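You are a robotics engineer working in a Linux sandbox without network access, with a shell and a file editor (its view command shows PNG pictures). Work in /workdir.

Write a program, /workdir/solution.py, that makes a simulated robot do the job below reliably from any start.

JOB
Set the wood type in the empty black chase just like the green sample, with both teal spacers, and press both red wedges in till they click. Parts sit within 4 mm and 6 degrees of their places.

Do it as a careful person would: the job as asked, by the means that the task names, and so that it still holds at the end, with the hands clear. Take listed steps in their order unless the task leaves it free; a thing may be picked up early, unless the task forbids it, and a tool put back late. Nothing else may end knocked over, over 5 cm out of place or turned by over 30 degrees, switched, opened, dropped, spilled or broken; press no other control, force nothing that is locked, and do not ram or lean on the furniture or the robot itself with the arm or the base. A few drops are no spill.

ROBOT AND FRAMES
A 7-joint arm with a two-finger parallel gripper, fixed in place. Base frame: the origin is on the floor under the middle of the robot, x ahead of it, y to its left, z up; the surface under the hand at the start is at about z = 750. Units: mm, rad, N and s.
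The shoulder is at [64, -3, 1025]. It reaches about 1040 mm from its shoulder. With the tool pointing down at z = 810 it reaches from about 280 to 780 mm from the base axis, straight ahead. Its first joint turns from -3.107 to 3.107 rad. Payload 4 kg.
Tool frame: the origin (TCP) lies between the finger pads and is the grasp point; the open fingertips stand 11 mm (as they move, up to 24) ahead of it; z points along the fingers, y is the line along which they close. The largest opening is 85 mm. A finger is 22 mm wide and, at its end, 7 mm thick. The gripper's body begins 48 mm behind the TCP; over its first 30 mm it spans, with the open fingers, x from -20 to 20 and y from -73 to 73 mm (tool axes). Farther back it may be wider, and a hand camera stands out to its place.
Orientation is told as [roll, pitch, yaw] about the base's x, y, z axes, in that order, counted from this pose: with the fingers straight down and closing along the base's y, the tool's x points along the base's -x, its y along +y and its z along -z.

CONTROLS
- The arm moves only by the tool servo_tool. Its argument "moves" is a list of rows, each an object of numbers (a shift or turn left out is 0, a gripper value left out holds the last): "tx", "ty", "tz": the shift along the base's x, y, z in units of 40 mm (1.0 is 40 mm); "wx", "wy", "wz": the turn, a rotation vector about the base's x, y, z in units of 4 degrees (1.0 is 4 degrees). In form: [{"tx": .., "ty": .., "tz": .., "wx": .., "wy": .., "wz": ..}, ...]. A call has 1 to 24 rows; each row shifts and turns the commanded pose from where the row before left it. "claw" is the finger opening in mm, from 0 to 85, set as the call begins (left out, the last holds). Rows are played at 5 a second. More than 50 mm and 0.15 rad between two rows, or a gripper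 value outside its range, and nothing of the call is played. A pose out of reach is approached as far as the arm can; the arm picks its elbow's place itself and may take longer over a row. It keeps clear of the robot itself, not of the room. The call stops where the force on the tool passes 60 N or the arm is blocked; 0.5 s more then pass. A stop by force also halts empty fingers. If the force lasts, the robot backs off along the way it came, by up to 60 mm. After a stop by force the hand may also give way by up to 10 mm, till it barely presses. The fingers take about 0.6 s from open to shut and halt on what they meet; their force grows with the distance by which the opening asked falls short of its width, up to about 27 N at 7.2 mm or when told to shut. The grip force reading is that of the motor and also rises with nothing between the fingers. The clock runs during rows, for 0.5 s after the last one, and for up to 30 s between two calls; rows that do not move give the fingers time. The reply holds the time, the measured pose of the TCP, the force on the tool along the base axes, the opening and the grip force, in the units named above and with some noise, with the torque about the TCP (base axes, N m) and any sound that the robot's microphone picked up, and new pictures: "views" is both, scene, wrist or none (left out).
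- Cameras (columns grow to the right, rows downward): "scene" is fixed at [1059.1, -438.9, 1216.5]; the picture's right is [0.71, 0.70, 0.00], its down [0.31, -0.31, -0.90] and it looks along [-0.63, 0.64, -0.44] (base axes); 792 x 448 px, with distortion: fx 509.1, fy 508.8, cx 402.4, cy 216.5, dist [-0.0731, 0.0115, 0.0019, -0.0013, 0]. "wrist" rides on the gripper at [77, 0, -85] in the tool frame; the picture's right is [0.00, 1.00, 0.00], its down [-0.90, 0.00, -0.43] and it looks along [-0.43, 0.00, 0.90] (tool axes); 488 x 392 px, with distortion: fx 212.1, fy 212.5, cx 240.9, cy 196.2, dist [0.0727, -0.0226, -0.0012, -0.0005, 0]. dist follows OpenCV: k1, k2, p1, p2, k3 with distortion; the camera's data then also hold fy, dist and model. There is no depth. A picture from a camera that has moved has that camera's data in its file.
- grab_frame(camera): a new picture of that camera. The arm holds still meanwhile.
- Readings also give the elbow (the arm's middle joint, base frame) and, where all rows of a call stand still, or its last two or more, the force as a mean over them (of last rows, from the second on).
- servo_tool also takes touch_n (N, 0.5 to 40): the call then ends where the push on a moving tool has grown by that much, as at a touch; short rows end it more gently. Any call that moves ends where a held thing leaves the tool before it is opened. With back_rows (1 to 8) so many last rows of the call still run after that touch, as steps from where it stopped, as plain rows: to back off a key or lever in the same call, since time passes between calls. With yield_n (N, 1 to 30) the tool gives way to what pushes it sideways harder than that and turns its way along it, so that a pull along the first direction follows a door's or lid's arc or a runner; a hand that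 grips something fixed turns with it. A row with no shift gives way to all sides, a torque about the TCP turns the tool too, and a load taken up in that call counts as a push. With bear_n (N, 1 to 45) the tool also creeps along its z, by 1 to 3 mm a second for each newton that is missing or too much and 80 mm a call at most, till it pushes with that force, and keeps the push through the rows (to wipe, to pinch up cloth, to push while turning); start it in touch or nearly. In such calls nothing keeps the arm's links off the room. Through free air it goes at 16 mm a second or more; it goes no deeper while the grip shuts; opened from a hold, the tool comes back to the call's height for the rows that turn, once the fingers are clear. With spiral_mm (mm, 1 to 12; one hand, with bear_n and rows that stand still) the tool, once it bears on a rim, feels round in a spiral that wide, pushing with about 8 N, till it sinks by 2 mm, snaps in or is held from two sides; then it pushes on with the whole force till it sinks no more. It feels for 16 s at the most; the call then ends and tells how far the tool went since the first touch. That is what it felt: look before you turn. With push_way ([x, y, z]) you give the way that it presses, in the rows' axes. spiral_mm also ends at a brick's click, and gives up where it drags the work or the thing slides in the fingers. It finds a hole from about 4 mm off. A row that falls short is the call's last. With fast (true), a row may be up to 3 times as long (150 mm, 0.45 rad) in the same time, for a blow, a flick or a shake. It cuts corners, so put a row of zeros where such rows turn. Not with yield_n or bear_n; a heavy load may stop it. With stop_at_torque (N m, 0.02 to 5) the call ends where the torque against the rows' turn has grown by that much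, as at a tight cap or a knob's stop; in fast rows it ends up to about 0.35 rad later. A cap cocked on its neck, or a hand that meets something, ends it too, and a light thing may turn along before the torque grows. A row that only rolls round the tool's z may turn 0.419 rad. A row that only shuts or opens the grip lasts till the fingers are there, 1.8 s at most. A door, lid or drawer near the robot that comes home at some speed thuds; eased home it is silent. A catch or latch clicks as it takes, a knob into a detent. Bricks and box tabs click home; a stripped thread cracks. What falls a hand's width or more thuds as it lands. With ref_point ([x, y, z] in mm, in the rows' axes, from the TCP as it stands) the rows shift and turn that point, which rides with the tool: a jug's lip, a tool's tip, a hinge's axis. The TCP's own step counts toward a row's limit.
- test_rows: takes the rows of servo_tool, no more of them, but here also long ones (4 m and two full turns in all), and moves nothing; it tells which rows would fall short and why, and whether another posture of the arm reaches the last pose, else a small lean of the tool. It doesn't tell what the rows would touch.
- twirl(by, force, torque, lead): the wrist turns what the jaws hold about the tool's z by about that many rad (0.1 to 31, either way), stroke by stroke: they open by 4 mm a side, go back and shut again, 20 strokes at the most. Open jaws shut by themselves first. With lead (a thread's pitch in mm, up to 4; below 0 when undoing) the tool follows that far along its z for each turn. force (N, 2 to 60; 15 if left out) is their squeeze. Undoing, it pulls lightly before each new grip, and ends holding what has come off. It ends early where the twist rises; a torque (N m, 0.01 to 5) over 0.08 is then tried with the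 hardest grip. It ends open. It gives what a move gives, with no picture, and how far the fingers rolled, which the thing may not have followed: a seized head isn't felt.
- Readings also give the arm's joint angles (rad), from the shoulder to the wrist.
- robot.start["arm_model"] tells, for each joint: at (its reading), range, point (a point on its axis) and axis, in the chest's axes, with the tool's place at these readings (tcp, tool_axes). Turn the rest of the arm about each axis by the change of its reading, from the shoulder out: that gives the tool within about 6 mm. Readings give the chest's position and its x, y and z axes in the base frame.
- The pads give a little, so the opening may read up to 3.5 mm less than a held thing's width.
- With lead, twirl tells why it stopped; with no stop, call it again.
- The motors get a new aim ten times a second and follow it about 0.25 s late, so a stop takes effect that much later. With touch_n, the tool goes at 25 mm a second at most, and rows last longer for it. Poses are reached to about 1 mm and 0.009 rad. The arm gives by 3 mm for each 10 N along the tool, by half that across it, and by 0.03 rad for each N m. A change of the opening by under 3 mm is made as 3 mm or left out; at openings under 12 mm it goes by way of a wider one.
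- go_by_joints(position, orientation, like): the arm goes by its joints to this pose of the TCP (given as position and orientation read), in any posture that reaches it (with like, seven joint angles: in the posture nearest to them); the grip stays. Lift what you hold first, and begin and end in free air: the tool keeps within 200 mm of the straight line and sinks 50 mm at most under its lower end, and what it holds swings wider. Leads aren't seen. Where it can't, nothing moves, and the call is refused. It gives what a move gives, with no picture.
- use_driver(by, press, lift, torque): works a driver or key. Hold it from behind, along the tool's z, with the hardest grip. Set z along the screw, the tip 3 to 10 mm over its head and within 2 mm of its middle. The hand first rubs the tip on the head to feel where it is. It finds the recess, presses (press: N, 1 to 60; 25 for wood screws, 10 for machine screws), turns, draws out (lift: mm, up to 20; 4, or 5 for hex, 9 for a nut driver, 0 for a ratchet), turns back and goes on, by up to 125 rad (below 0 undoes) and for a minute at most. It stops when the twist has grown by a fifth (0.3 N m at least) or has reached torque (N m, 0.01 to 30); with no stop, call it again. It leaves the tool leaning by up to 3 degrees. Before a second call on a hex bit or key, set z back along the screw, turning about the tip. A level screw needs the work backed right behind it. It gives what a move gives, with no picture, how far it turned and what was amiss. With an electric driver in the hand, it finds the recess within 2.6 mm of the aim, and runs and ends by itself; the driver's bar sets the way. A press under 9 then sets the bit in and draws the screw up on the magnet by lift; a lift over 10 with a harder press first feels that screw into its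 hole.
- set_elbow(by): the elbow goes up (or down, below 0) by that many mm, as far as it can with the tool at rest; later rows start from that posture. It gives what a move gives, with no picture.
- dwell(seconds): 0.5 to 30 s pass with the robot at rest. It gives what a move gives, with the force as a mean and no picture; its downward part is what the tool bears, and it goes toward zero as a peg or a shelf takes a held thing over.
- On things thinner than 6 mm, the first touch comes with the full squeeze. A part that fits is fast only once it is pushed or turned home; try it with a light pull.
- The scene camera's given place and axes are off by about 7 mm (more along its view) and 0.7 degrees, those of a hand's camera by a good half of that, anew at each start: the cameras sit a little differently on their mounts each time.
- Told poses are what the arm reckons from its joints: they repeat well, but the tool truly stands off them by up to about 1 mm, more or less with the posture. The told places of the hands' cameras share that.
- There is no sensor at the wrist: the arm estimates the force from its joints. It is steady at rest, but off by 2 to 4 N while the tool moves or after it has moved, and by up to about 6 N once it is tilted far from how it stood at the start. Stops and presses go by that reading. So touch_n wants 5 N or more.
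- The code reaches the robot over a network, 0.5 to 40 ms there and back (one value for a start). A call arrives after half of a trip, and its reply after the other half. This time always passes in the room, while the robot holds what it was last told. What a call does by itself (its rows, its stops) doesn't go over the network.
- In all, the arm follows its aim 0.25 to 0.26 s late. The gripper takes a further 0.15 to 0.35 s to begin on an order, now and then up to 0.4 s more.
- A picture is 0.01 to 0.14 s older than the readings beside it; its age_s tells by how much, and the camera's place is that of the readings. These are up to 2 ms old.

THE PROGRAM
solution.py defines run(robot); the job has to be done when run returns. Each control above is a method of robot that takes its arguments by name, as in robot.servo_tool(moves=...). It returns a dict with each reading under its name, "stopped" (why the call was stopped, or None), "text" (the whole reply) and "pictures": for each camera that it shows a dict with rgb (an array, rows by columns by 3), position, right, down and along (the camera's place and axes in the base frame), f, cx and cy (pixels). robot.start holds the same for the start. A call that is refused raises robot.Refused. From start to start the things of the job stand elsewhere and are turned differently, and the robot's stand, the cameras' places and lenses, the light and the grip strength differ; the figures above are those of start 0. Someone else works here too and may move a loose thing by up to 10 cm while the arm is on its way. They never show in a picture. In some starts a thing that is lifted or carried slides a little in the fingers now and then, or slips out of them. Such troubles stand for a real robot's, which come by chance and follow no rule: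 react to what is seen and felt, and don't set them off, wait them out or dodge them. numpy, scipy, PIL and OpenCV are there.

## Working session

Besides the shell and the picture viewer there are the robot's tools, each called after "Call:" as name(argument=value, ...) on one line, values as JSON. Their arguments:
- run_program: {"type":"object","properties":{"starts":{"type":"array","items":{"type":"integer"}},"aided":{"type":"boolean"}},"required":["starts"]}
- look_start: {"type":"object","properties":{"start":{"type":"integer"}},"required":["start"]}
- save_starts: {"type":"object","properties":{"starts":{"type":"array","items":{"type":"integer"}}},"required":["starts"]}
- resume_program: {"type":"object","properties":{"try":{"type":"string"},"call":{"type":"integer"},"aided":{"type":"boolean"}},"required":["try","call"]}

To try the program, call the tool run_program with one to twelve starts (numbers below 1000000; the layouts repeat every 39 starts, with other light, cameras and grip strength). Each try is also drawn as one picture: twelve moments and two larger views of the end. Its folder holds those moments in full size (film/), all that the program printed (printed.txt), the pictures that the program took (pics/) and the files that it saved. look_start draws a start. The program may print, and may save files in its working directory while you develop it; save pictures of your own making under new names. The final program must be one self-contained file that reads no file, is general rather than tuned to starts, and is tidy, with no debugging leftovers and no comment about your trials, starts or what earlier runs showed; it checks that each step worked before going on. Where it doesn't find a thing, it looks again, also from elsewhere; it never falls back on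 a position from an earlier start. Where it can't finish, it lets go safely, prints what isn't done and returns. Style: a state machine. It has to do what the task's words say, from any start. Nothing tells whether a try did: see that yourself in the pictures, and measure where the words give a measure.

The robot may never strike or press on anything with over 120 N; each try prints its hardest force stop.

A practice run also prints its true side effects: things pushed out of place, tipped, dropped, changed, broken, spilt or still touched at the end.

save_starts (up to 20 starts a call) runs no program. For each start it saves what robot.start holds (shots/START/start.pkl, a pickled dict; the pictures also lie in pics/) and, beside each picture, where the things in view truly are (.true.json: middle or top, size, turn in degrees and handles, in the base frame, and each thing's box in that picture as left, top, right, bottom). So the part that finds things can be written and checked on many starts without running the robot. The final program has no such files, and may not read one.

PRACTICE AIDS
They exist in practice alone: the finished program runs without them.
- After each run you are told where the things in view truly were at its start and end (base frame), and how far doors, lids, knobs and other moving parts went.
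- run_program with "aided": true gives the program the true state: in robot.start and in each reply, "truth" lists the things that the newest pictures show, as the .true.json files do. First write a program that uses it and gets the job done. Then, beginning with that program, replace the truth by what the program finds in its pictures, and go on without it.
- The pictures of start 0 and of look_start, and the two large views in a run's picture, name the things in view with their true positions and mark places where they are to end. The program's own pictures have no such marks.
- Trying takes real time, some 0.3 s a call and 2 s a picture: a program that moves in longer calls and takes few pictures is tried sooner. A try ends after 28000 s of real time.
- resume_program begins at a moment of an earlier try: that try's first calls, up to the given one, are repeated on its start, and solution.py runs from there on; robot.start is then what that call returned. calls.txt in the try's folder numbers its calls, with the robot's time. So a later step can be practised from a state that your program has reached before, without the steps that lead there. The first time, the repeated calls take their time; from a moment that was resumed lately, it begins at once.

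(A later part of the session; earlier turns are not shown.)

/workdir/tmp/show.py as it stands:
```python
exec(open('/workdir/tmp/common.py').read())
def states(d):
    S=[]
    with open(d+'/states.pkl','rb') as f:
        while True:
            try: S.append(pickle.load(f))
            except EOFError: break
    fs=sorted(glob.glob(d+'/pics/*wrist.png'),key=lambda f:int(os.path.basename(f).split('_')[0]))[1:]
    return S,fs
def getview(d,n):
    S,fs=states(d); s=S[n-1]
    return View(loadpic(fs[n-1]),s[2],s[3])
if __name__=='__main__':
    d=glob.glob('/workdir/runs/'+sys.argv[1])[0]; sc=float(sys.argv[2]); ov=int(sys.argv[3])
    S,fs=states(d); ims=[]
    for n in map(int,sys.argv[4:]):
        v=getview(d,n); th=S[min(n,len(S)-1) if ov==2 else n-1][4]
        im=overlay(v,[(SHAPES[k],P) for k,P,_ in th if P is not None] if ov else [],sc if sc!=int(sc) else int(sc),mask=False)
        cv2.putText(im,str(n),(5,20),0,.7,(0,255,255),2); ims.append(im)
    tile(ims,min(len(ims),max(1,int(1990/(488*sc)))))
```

```bash
cd /workdir; n=$(grep -n "== locate wedge" runs/017_start80/debug.txt | head -1 | cut -d: -f1); tail -n +$n runs/017_start80/debug.txt | grep  "^leg\|^drop\|^in_hand\|^plan\|TROUB\|^seat [ws]\|^chase\|^press\|^touch\|^grip" | cut -c1-200; python tmp/show.py 017_start80 2 1 145 146
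```

```text
plan -2.81 False 55.74 [0.0 20.8 25.1 -39.0 39.0 83.8] [372.3 410.9 750.0 0.0 0.0 45.0]
grip 40.20 [0.7 1.0 -0.2 0.1 0.2 0.0] [0.7 -0.2 0.4]
TROUBLE forced drop
plan -3.16 False 55.74 [0.0 20.8 25.1 -39.0 39.0 83.8] [357.3 425.9 750.0 0.0 0.0 45.0]
grip 40.20 [-0.6 -0.6 -0.0 0.2 -0.0 0.3] [-0.1 -2.4 1.7]
in_hand wedge 0.97 0.67 159 [-1.2 0.8 1.0 -0.0 0.3 0.1]
chase 0.77 351 [-0.2 -0.2 0.4 -0.0 -0.1 -0.0]
chase 0.77 351 [-0.0 0.0 0.0 0.0 -0.0 -0.0]
seat stick 2.15 [-0.7 -1.9 -0.1 0.0 0.0 0.1]
plan 0.00 True 55.74 [0.0 0.0 37.6 -0.0 -0.0 -90.0] [525.4 313.4 755.1 -0.0 0.0 -63.1]
grip 40.20 [0.3 -0.3 -0.8 0.1 -0.1 -0.0] [0.5 -0.1 2.8]
in_hand wedge 0.99 0.45 159 [-0.5 0.5 1.0 0.2 2.5 0.0]
chase 0.83 263 [-0.3 -0.7 -0.2 0.1 -0.1 0.3]
drop 5.70
leg [2.3 -3.6 19.6 -0.1 -8.6 0.1] [-0.2 0.3 -3.1] None [0.3 -1.4 2.4]
TROUBLE the wedge met something on its way in
in_hand wedge 0.99 0.45 159 [-0.5 0.3 0.4 0.0 -1.1 -0.2]
chase 0.78 285 [0.3 0.0 0.0 0.0 0.2 -0.1]
drop 5.14
leg [2.6 -3.6 18.6 0.2 -8.2 -0.0] [-0.3 0.8 -2.1] None [-1.5 -1.6 4.0]
leg [2.5 -3.1 18.9 -0.2 -8.3 -0.0] [-3.0 0.6 -2.3] None [-0.6 -1.7 0.9]
TROUBLE the wedge met something on its way in
in_hand wedge 0.99 0.57 159 [-0.6 -0.8 -0.5 0.1 0.0 0.1]
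chase 0.81 380 [0.1 0.8 0.2 0.0 0.0 -0.2]
chase 0.82 378 [-0.0 -0.1 -0.0 0.0 -0.0 0.0]
seat stick 2.58 [-0.6 -1.8 0.1 -0.1 -0.1 0.4]
plan 0.00 True 55.74 [0.0 0.0 37.6 -0.0 -0.0 -90.0] [525.4 313.3 755.0 0.1 0.0 -63.1]
grip 40.20 [0.1 0.8 0.2 0.2 -0.1 -0.2] [-0.2 -0.9 1.8]
in_hand wedge 0.91 0.47 159 [-0.7 1.0 0.3 -0.1 1.3 0.1]
chase 0.74 221 [0.2 -1.1 0.1 -0.0 0.0 0.1]
drop 6.17
leg [2.4 -3.5 15.5 -0.0 -8.3 0.1] [0.0 -0.1 0.9] None [-0.6 -1.1 1.6]
leg [2.6 -2.2 16.9 -0.2 -9.0 0.1] [-2.1 -0.1 -0.3] None [-3.7 -2.6 2.3]
leg [2.2 -0.8 13.7 -0.4 -8.4 -0.0] [-0.6 0.0 -0.9] None [-1.1 -1.3 1.6]
leg [0.0 -0.6 14.0 0.1 -8.8 -0.2] [-0.7 0.7 -1.0] None [-0.8 -3.6 2.9]
leg [-0.2 -0.6 11.9 -0.0 -3.0 0.0] [-0.7 -1.8 -5.6] None [-1.0 -1.4 1.0]
TROUBLE the wedge met something on its way in
in_hand wedge 0.96 0.52 159 [-0.1 -0.2 0.3 0.1 -0.6 0.0]
chase 0.87 259 [-0.4 2.1 -0.2 -0.0 -0.1 -0.7]
drop 5.77
leg [1.9 -3.5 19.4 -0.2 -8.8 -0.2] [0.1 -0.2 -3.0] None [-0.6 -0.6 2.0]
TROUBLE the wedge met something on its way in
in_hand wedge 0.98 0.60 159 [-0.6 -0.7 -0.1 0.1 0.1 -0.1]
chase 0.84 390 [0.2 1.0 0.3 0.0 0.0 -0.1]
chase 0.86 367 [0.0 -0.1 -0.1 0.1 0.1 -0.0]
seat stick 3.60 [-2.5 -1.8 -0.0 -0.1 -0.1 0.4]
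plan 0.00 True 55.74 [0.0 0.0 37.6 -0.0 -0.0 -90.0] [527.6 314.7 755.1 0.1 0.0 -63.8]
grip 40.20 [0.3 0.1 -1.2 -0.4 -0.0 0.1] [-0.3 -0.6 0.8]
in_hand wedge 0.96 0.46 159 [-0.4 1.2 1.0 0.4 0.2 -0.4]
chase 0.79 234 [-0.2 -0.9 0.1 -0.1 -0.0 0.2]
drop 5.29
leg [2.4 -4.0 16.6 -0.2 -8.8 0.1] [-0.4 -0.2 -0.1] None [-0.3 -0.6 0.1]
leg [2.0 -2.6 17.0 -0.5 -8.7 0.2] [-2.3 -0.4 -0.5] None [-1.3 -1.2 -0.5]
leg [2.0 -2.9 14.8 -0.3 -8.5 0.4] [-2.7 -0.0 -2.1] None [-0.6 -1.4 0.5]
TROUBLE the wedge met something on its way in
in_hand wedge 0.97 0.54 159 [-0.7 -0.4 0.8 0.1 0.2 -0.0]
chase 0.80 287 [0.1 -0.1 -0.2 0.0 -0.1 -0.1]
drop 4.61
leg [2.3 -3.9 18.2 0.2 -8.6 0.1] [-0.6 0.1 -1.7] None [-0.4 -1.0 4.8]
leg [2.1 -3.0 18.1 0.1 -8.4 -0.1] [-3.1 0.0 -1.6] None [-0.5 -0.6 0.1]
TROUBLE the wedge met something on its way in
in_hand wedge 0.98 0.68 159 [-0.4 -0.4 0.9 -0.1 0.6 0.2]
chase 0.84 390 [0.1 1.3 0.2 -0.0 0.1 -0.2]
chase 0.79 367 [0.0 -0.1 -0.1 0.0 0.1 -0.0]
seat stick 1.15 [0.4 -0.8 -0.1 -0.1 -0.1 -0.1]
plan 0.00 True 55.74 [0.0 0.0 37.6 -0.0 -0.0 -90.0] [527.8 314.7 755.2 0.1 0.0 -63.8]
grip 40.20 [-0.3 -0.6 -0.1 -0.1 0.2 -0.2] [-0.6 -1.6 0.2]
in_hand wedge 0.97 0.54 159 [-0.5 1.0 0.8 -0.1 1.1 -0.1]
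chase 0.75 251 [0.1 -1.6 -0.0 0.0 -0.2 -0.0]
drop 5.53
leg [2.4 -3.7 16.4 -0.2 -8.9 -0.2] [-0.1 -0.2 0.1] None [0.3 -1.2 0.4]
leg [1.8 -0.4 16.8 0.2 -8.4 -0.2] [-0.5 -0.5 -0.4] None [-0.9 -1.4 -0.5]
leg [3.4 -0.2 12.2 -0.0 -8.8 0.3] [-0.2 0.7 0.7] None [-1.0 -0.4 0.9]
leg [-0.9 -0.7 13.7 -0.1 -8.8 -0.2] [-0.7 -0.2 -0.9] None [-0.1 -1.4 -0.2]
leg [-0.9 0.7 5.7 0.1 0.5 -0.1] [0.7 -0.2 -0.2] None [-0.8 -1.6 0.1]
leg [-0.4 -1.1 4.6 -0.0 -0.6 0.3] [-1.0 -0.8 0.9] None [0.1 -1.6 0.7]
chase 0.93 316 [-0.8 0.5 -0.6 0.3 -0.4 0.3]
seat wedge 2.67 [0.9 -0.1 2.2 -0.4 0.5 1.2]
plan -2.50 False 55.74 [0.0 20.5 11.4 -69.3 -69.3 -69.3] [369.3 421.9 755.8 89.4 11.8 11.8]
grip 40.20 [0.5 -0.3 -0.6 -0.0 -0.0 -0.1] [0.5 -1.1 0.9]
TROUBLE forced drop
plan -2.91 False 55.74 [0.0 20.1 25.9 -35.2 -35.2 -84.9] [372.3 410.9 750.0 0.0 0.0 30.0]
grip 40.20 [0.4 0.7 -0.5 -0.2 -0.1 -0.2] [-0.3 -0.2 0.2]
in_hand wedge 0.99 0.93 159 [-1.0 -0.3 3.0 -0.2 2.9 0.1]
chase 0.77 359 [0.4 1.1 0.9 -0.4 0.5 -0.1]
chase 0.75 303 [0.6 -0.3 -0.8 0.1 0.1 -0.0]
seat stick 1.32 [-0.4 -0.8 0.4 -0.0 -0.2 -0.1]
seat wedge 1.84 [0.3 -0.8 1.2 -0.0 -0.2 1.7]
plan 0.00 True 55.74 [0.0 0.0 37.6 -0.0 -0.0 -90.0] [576.2 215.6 754.5 0.1 0.1 -63.8]
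grip 40.20 [0.3 0.3 -0.5 -0.1 0.1 -0.4] [-0.4 -0.4 1.6]
in_hand wedge 0.95 0.66 159 [-0.7 1.2 0.9 -0.2 0.9 0.0]
chase 0.93 228 [0.2 -1.2 -0.4 0.1 -0.3 -0.1]
drop 6.13
leg [2.7 -3.7 16.3 -0.2 -8.5 -0.2] [-0.0 0.3 0.2] None [-1.1 -0.3 0.5]
leg [2.9 -0.6 16.2 0.2 -8.8 0.3] [-0.7 0.3 0.3] None [-1.9 -1.3 0.1]
leg [2.5 0.2 13.7 -0.2 -8.5 -0.2] [0.3 0.2 -0.9] None [-0.8 -0.6 0.1]
leg [-0.6 0.5 12.8 0.2 -8.8 -0.2] [0.4 -0.0 0.0] None [-0.3 -1.7 0.6]
leg [-0.3 0.6 5.8 -0.0 -0.1 0.1] [0.6 0.0 0.3] None [-1.8 -0.1 -0.4]
leg [-0.0 -0.3 5.9 -0.0 -0.1 -0.0] [-0.3 -0.1 0.2] None [-0.8 -0.3 -0.3]
chase 0.85 278 [0.3 0.0 -0.7 -0.0 0.2 0.1]
seat wedge 2.74 [-0.7 0.3 2.6 -0.1 -0.1 0.1]
chase 0.83 356 [-0.8 1.7 1.8 -0.1 -0.1 0.1]
chase 0.84 319 [0.1 -0.2 -0.1 0.1 0.1 -0.0]
seat stick 0.81 [0.1 -0.7 -0.1 -0.1 -0.0 -0.0]
seat wedge 1.72 [0.2 -0.8 0.8 -0.1 -0.0 2.0]
seat wedge 1.41 [0.2 -0.7 0.9 -0.1 -0.0 -1.0]
touch [-0.5 0.6 -0.9 -0.1 0.1 0.2] None [-0.0 -1.1 2.1] False
press [-0.5 0.7 -0.8 -0.2 0.1 0.2] None [-0.8 -1.6 5.0] False
press [-0.5 1.0 -0.7 -0.2 0.1 0.2] None [-1.8 -2.3 8.3] False
press [-0.3 1.1 -0.6 -0.2 0.1 0.2] None [-2.8 -3.0 11.6] False
press [-0.3 1.1 -0.5 -0.3 0.2 0.2] None [-3.5 -2.8 14.5] False
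press [-0.3 1.3 -0.4 -0.3 0.2 0.3] None [-4.3 -3.4 17.6] False
press [-0.2 1.0 0.4 -0.3 0.2 0.3] None [-5.8 -3.6 19.9] True
touch [0.0 0.4 -1.0 -0.0 0.1 -0.3] None [-0.9 -1.4 2.4] False
press [0.0 0.5 -0.9 -0.0 0.1 -0.3] None [-1.8 -1.8 5.2] False
press [-0.0 0.6 -0.8 -0.0 0.1 -0.3] None [-2.8 -2.3 8.4] False
press [0.0 0.7 -0.7 -0.1 0.1 -0.3] None [-3.9 -2.7 11.9] False
press [0.0 0.9 -0.6 -0.1 0.1 -0.3] None [-4.9 -3.1 15.0] False
press [-0.0 0.8 -0.5 -0.3 0.1 -0.3] None [-4.0 -2.7 17.3] False
press [0.2 0.6 0.2 -0.1 0.1 -0.2] None [-6.6 -4.6 19.6] True
chase 0.74 269 [0.1 -0.2 -0.5 -0.1 0.1 -0.0]
chase 0.75 268 [0.0 0.0 -0.0 0.0 0.0 -0.0]
seat stick 1.01 [-0.3 -0.7 0.3 -0.0 -0.1 -0.1]
seat wedge 1.46 [0.0 -0.9 0.2 -0.0 -0.1 1.6]
seat wedge 1.26 [0.2 -0.9 0.4 -0.0 -0.1 -0.7]
```

View /workdir/tmp/a.png

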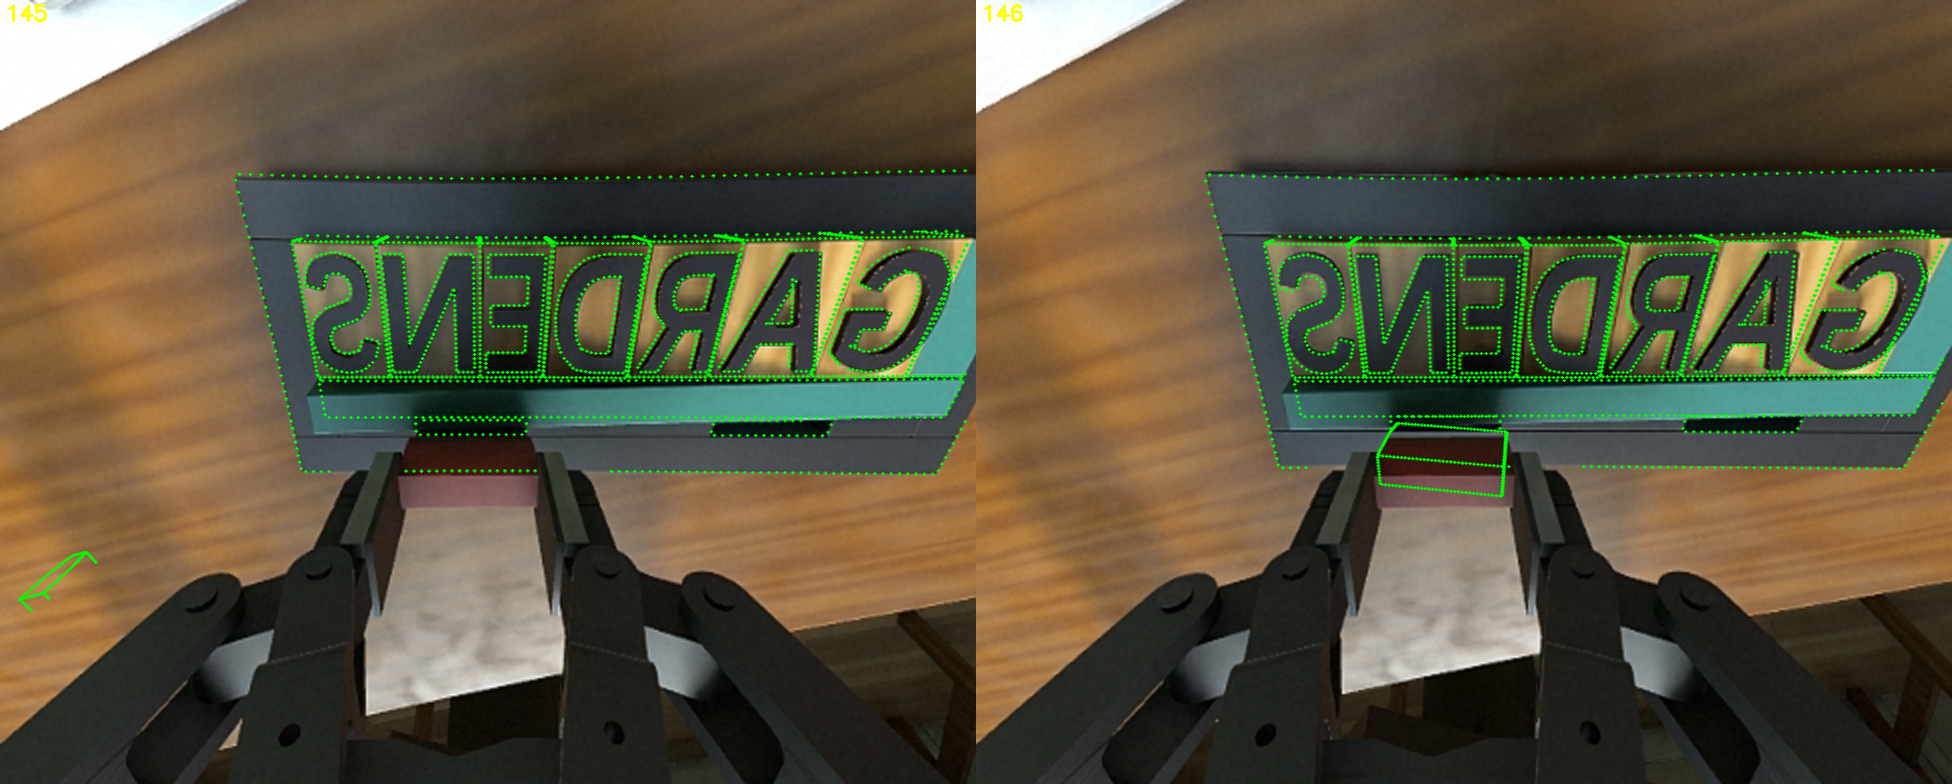

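```bash
cd /workdir; n=$(grep -n "== locate stick" runs/017_start80/debug.txt | head -1 | cut -d: -f1); tail -n +$n runs/017_start80/debug.txt | grep -v "^ hunt\|^spot" | head -40 | cut -c1-200; cat tmp/crop.py
```

```text
== locate stick
snap 126 cpu 219.91
measure stick 1 flat sup 1.00 1.00 163 worst 1.00 col 1.00 d [-0.0 1.0 -0.0 -0.0 0.0 -0.2]
== plan_step stick
plan 0.13 True 29.80 [-8.0 0.0 39.2 0.0 0.0 0.0] [562.9 270.7 755.0 0.1 0.1 -63.1]
== approach stick
snap 127 cpu 220.44
measure stick 2 flat sup 0.99 0.98 345 worst 1.00 col 1.00 d [0.7 -0.2 0.0 -0.0 0.0 0.1]
== grip stick
grip 14.00 [0.1 -0.1 0.2 0.2 -0.0 0.1] [0.1 -0.6 0.9]
== carry stick
== inspect stick
snap 128 cpu 220.97
in_hand stick 0.91 0.80 151 [-1.7 -1.1 2.7 -0.0 0.0 0.0]
chase 0.90 180 [0.4 -0.1 -0.5 -0.0 0.1 -0.0]
== insert stick
drop 6.83
leg [2.3 -3.8 17.6 -0.1 -2.6 -0.1] [0.2 -0.3 0.8] None [0.3 -1.5 1.2]
leg [2.8 -1.6 18.4 -0.1 -2.6 -0.2] [-0.4 0.3 0.1] None [-1.1 -1.5 -0.1]
leg [2.4 -1.6 12.3 0.2 -2.9 0.3] [0.3 0.0 0.5] None [-0.3 -1.2 1.1]
leg [-0.9 -1.2 14.3 0.0 -2.8 0.0] [0.2 0.6 -1.4] None [1.1 -2.7 0.5]
leg [-1.6 -1.8 7.3 -0.1 -0.0 -0.1] [1.1 0.1 -0.5] None [1.7 -0.0 2.8]
leg [-1.0 -1.2 6.1 -0.1 0.1 0.1] [0.9 -1.1 0.7] None [-1.4 0.7 3.8]
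== verify stick
snap 129 cpu 221.89
chase 0.70 297 [-0.2 0.2 0.1 -0.0 -0.1 0.0]
measure stick 1 flat sup 0.91 0.92 186 worst 0.91 col 1.00 d [-1.5 -1.5 0.4 0.0 -0.1 -0.2]
seat stick 2.47 [-1.5 -1.5 0.4 0.0 -0.1 -0.2]
== choose stick
== locate wedge
snap 130 cpu 222.36
measure wedge 1 flat sup 0.99 1.00 110 worst 0.99 col 1.00 d [-0.8 -0.1 -0.5 -0.0 0.8 -0.0]
snap 131 cpu 222.71
snap 132 cpu 222.77
measure wedge 3 flat sup 0.94 0.95 396 worst 0.99 col 1.00 d [0.3 0.3 0.1 -0.0 -0.1 0.0]
== plan_step wedge
measure wedge 3 flat sup 0.94 0.95 396 worst 0.99 col 1.00 d [0.0 0.0 0.0 -0.0 -0.0 -0.0]
measure wedge 3 flat sup 0.85 0.90 397 worst 0.80 col 1.00 d [-0.3 0.2 -0.1 0.0 0.1 0.0]
ends wedge [(0.944, 396), (0.846, 397)]
plan -2.81 False 55.74 [0.0 20.8 25.1 -39.0 39.0 83.8] [372.3 410.9 750.0 0.0 0.0 45.0]
exec(open('/workdir/tmp/show.py').read().split("if __name__")[0])
d=glob.glob('/workdir/runs/'+sys.argv[1])[0]; sc=int(sys.argv[2]); ov=int(sys.argv[3]); x0,y0,x1,y1=map(int,sys.argv[4].split(','))
S,fs=states(d); ims=[]
for n in map(int,sys.argv[5:]):
    v=getview(d,n); th=S[min(n,len(S)-1) if ov==2 else n-1][4]
    im=overlay(v,[(SHAPES[k],P) for k,P,_ in th if P is not None] if ov else [],sc,mask=False)[y0*sc:y1*sc,x0*sc:x1*sc].copy()
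    cv2.putText(im,str(n),(5,20),0,.7,(0,255,255),2); ims.append(im)
tile(ims,min(len(ims),max(1,int(1990/((x1-x0)*sc)))))
```

```bash
cd /workdir; python tmp/show.py 017_start80 2 2 128 129 140 145
```

```text
(no output)
```

View /workdir/tmp/a.png

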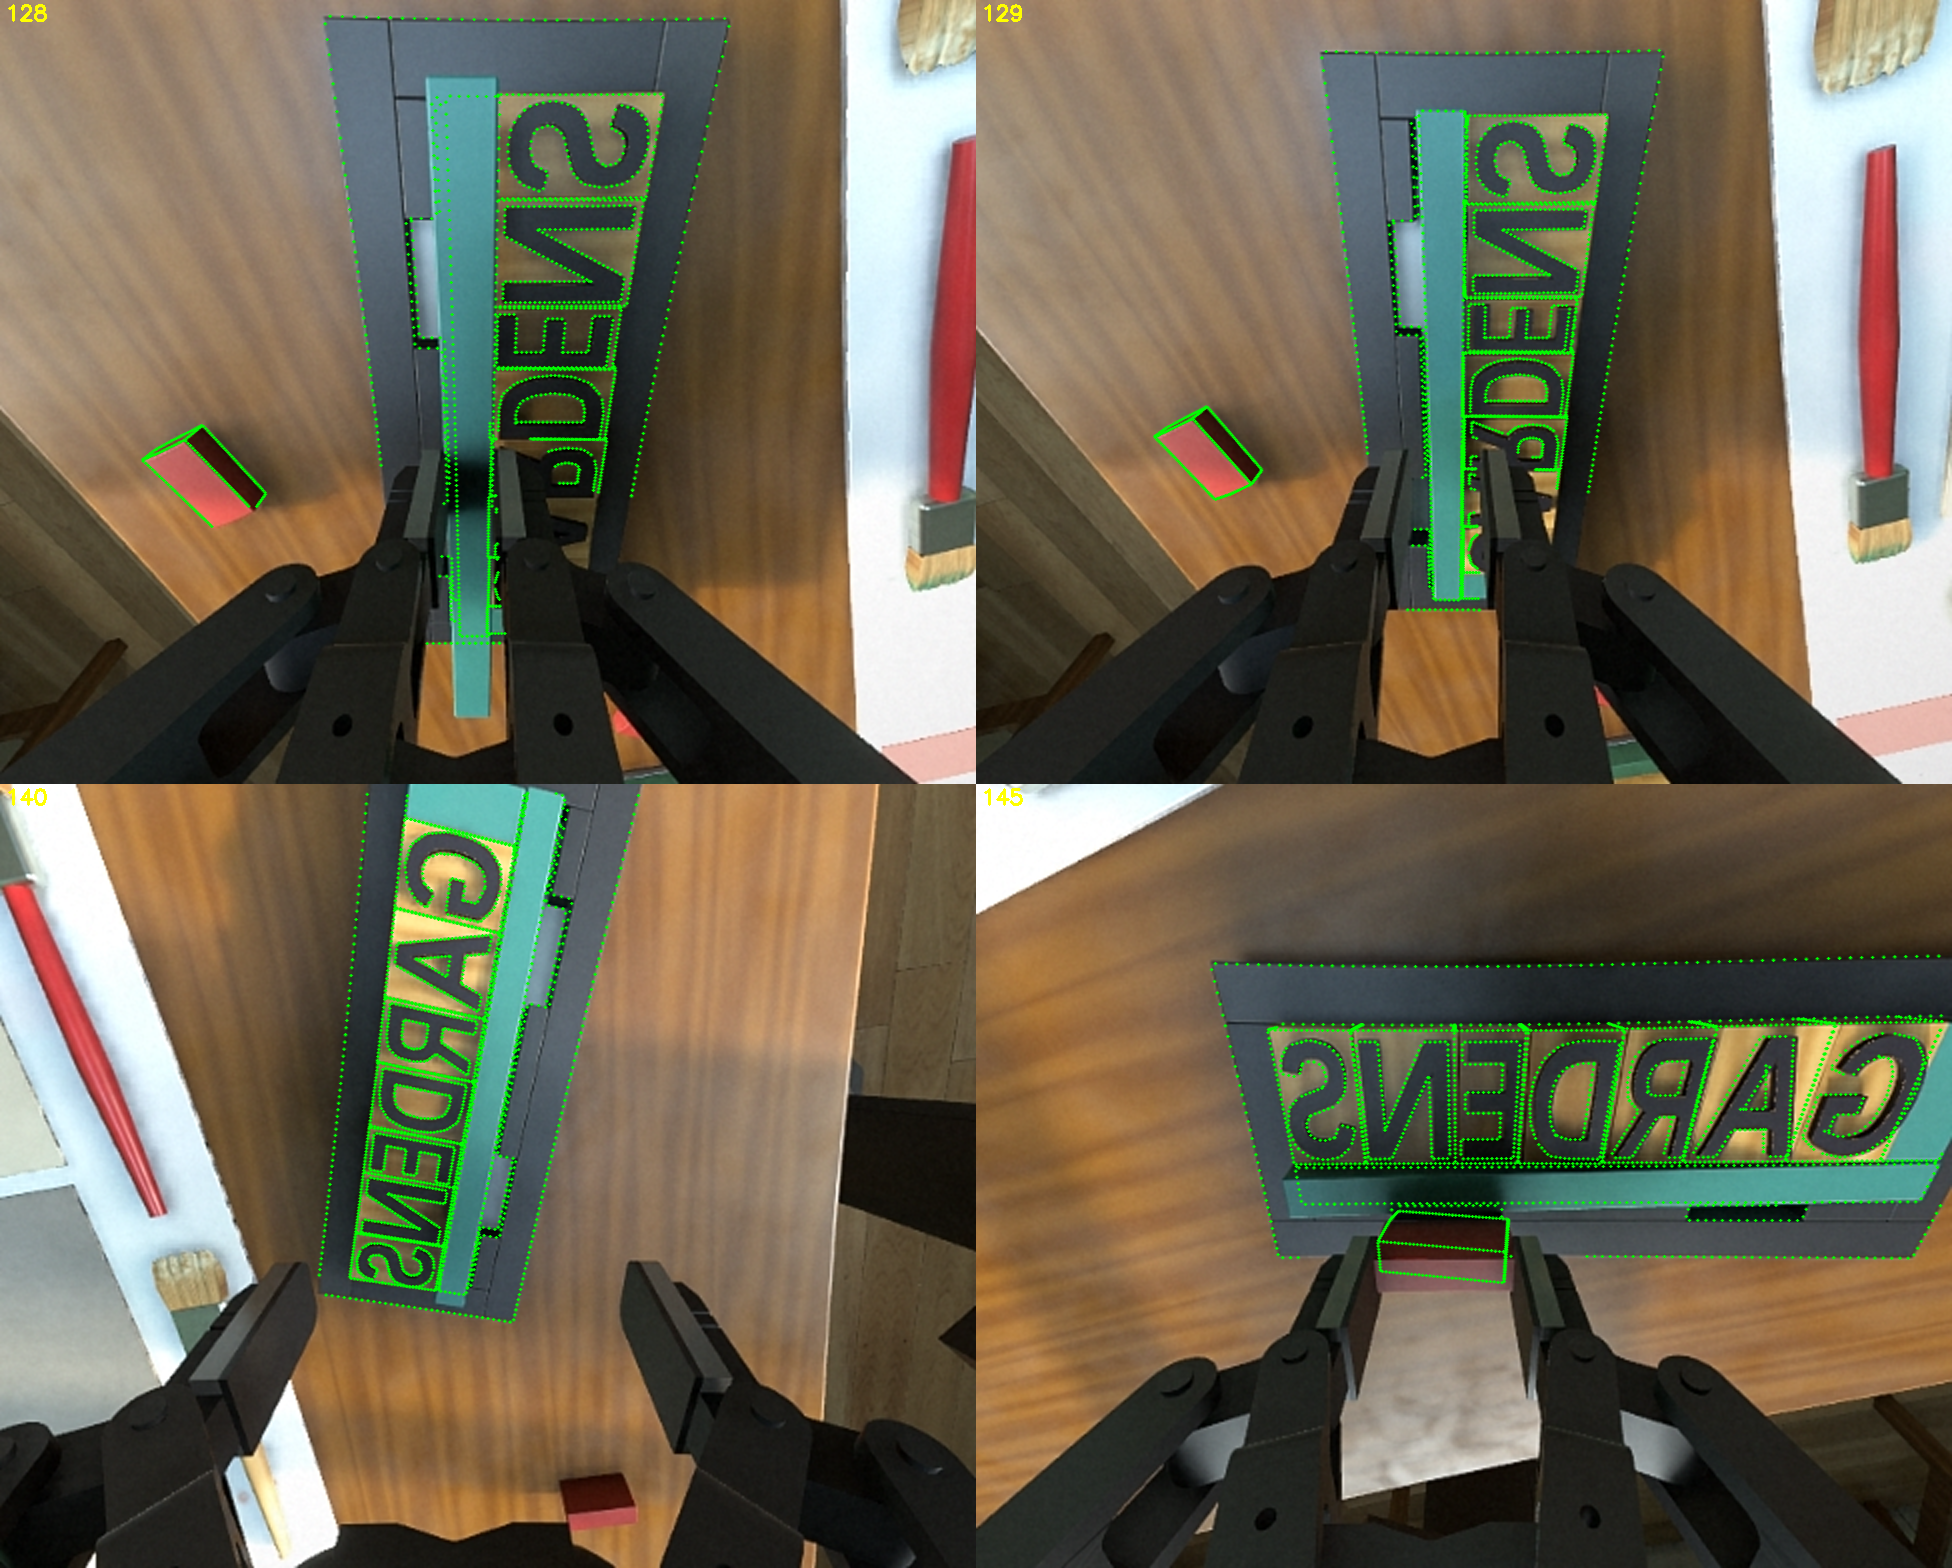

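```bash
cd /workdir; grep -A14 "^snap 150 " runs/017_start87/debug.txt | cut -c1-150; grep -A14 "^snap 177 " runs/017_start87/debug.txt | cut -c1-150;  python tmp/show.py 017_start87 1 2 147 148 149 150 174 175 176 177
```

```text
snap 150 cpu 277.37
 hunt 0.38 worth 0.07 sup 0.51 looks 0.33 [589.4 39.5 760.2] [-0.0 -0.0 1.0] 0.04 141.25
 hunt 0.37 worth 0.07 sup 0.52 looks 0.32 [588.8 39.9 760.1] [-0.0 -0.0 1.0] 0.08 141.27
 hunt 0.36 worth 0.07 sup 0.53 looks 0.32 [588.8 40.0 760.1] [0.0 0.0 1.0] 0.07 -38.73
 hunt 0.33 worth 0.08 sup 0.41 looks 0.58 [652.1 -9.2 788.9] [-0.0 0.0 1.0] 24.89 143.85
 hunt 0.27 worth 0.00 sup 0.44 looks 0.02 [590.4 42.8 762.0] [0.0 1.0 0.0] 42.07 141.26
 hunt 0.27 worth 0.00 sup 0.46 looks 0.02 [588.1 44.6 762.2] [-0.0 1.0 -0.0] 42.10 -38.74
 hunt 0.27 worth 0.05 sup 0.41 looks 0.39 [651.7 -8.9 791.8] [-0.0 0.0 1.0] 23.85 143.46
 hunt 0.26 worth 0.07 sup 0.45 looks 0.44 [651.6 -9.4 791.5] [0.0 -0.0 1.0] 23.79 -36.60
 hunt 0.24 worth 0.04 sup 0.39 looks 0.39 [655.6 -4.8 789.0] [-0.0 1.0 0.0] 41.92 145.01
 hunt 0.23 worth 0.04 sup 0.40 looks 0.37 [657.0 -6.6 787.9] [0.0 1.0 -0.0] 40.14 -35.25
 hunt 0.23 worth 0.04 sup 0.37 looks 0.34 [655.2 -3.7 791.3] [0.0 0.0 1.0] 25.68 -33.26
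 hunt 0.22 worth 0.02 sup 0.43 looks 0.13 [588.8 39.4 760.4] [0.0 1.0 0.0] 18.44 141.24
== survey stick
snap 151 cpu 286.79
snap 177 cpu 293.46
 hunt 0.57 worth 0.36 sup 0.89 looks 0.85 [523.3 230.7 773.8] [0.0 -0.0 1.0] 31.21 -38.62
 hunt 0.56 worth 0.36 sup 0.89 looks 0.85 [523.3 230.7 773.8] [-0.0 0.0 1.0] 31.22 141.38
 hunt 0.50 worth 0.26 sup 0.75 looks 0.79 [524.1 232.2 773.3] [0.0 0.0 1.0] 44.29 -38.56
 hunt 0.50 worth 0.24 sup 0.67 looks 0.79 [522.0 232.9 766.9] [0.0 1.0 -0.0] 44.60 141.38
 hunt 0.40 worth 0.01 sup 0.56 looks 0.05 [516.1 226.7 775.3] [0.0 0.0 1.0] 1.41 141.42
 hunt 0.39 worth 0.00 sup 0.56 looks 0.01 [518.2 223.6 774.4] [-0.0 -0.0 1.0] 4.24 -38.98
 hunt 0.37 worth -0.00 sup 0.62 looks -0.02 [516.4 226.5 757.3] [0.0 0.0 1.0] 17.89 141.41
 hunt 0.29 worth 0.07 sup 0.50 looks 0.56 [579.9 187.6 792.5] [0.0 -0.0 1.0] 34.98 -37.12
 hunt 0.28 worth 0.08 sup 0.53 looks 0.55 [578.5 188.7 792.1] [-0.0 0.0 1.0] 35.19 142.91
 hunt 0.27 worth 0.01 sup 0.56 looks 0.06 [529.7 237.6 778.5] [-0.0 1.0 -0.0] 0.74 141.34
 hunt 0.26 worth -0.00 sup 0.59 looks -0.00 [517.1 221.8 779.0] [-0.0 1.0 -0.0] 3.97 141.47
 hunt 0.25 worth 0.15 sup 0.62 looks 0.70 [517.7 233.8 761.9] [-0.0 1.0 -0.0] 0.56 141.43
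measure stick 4 FREE sup 0.32 0.89 1029 worst 0.70 col 1.00 d [0.0 -0.0 0.0 0.0 0.0 0.0]
== plan_step stick
```

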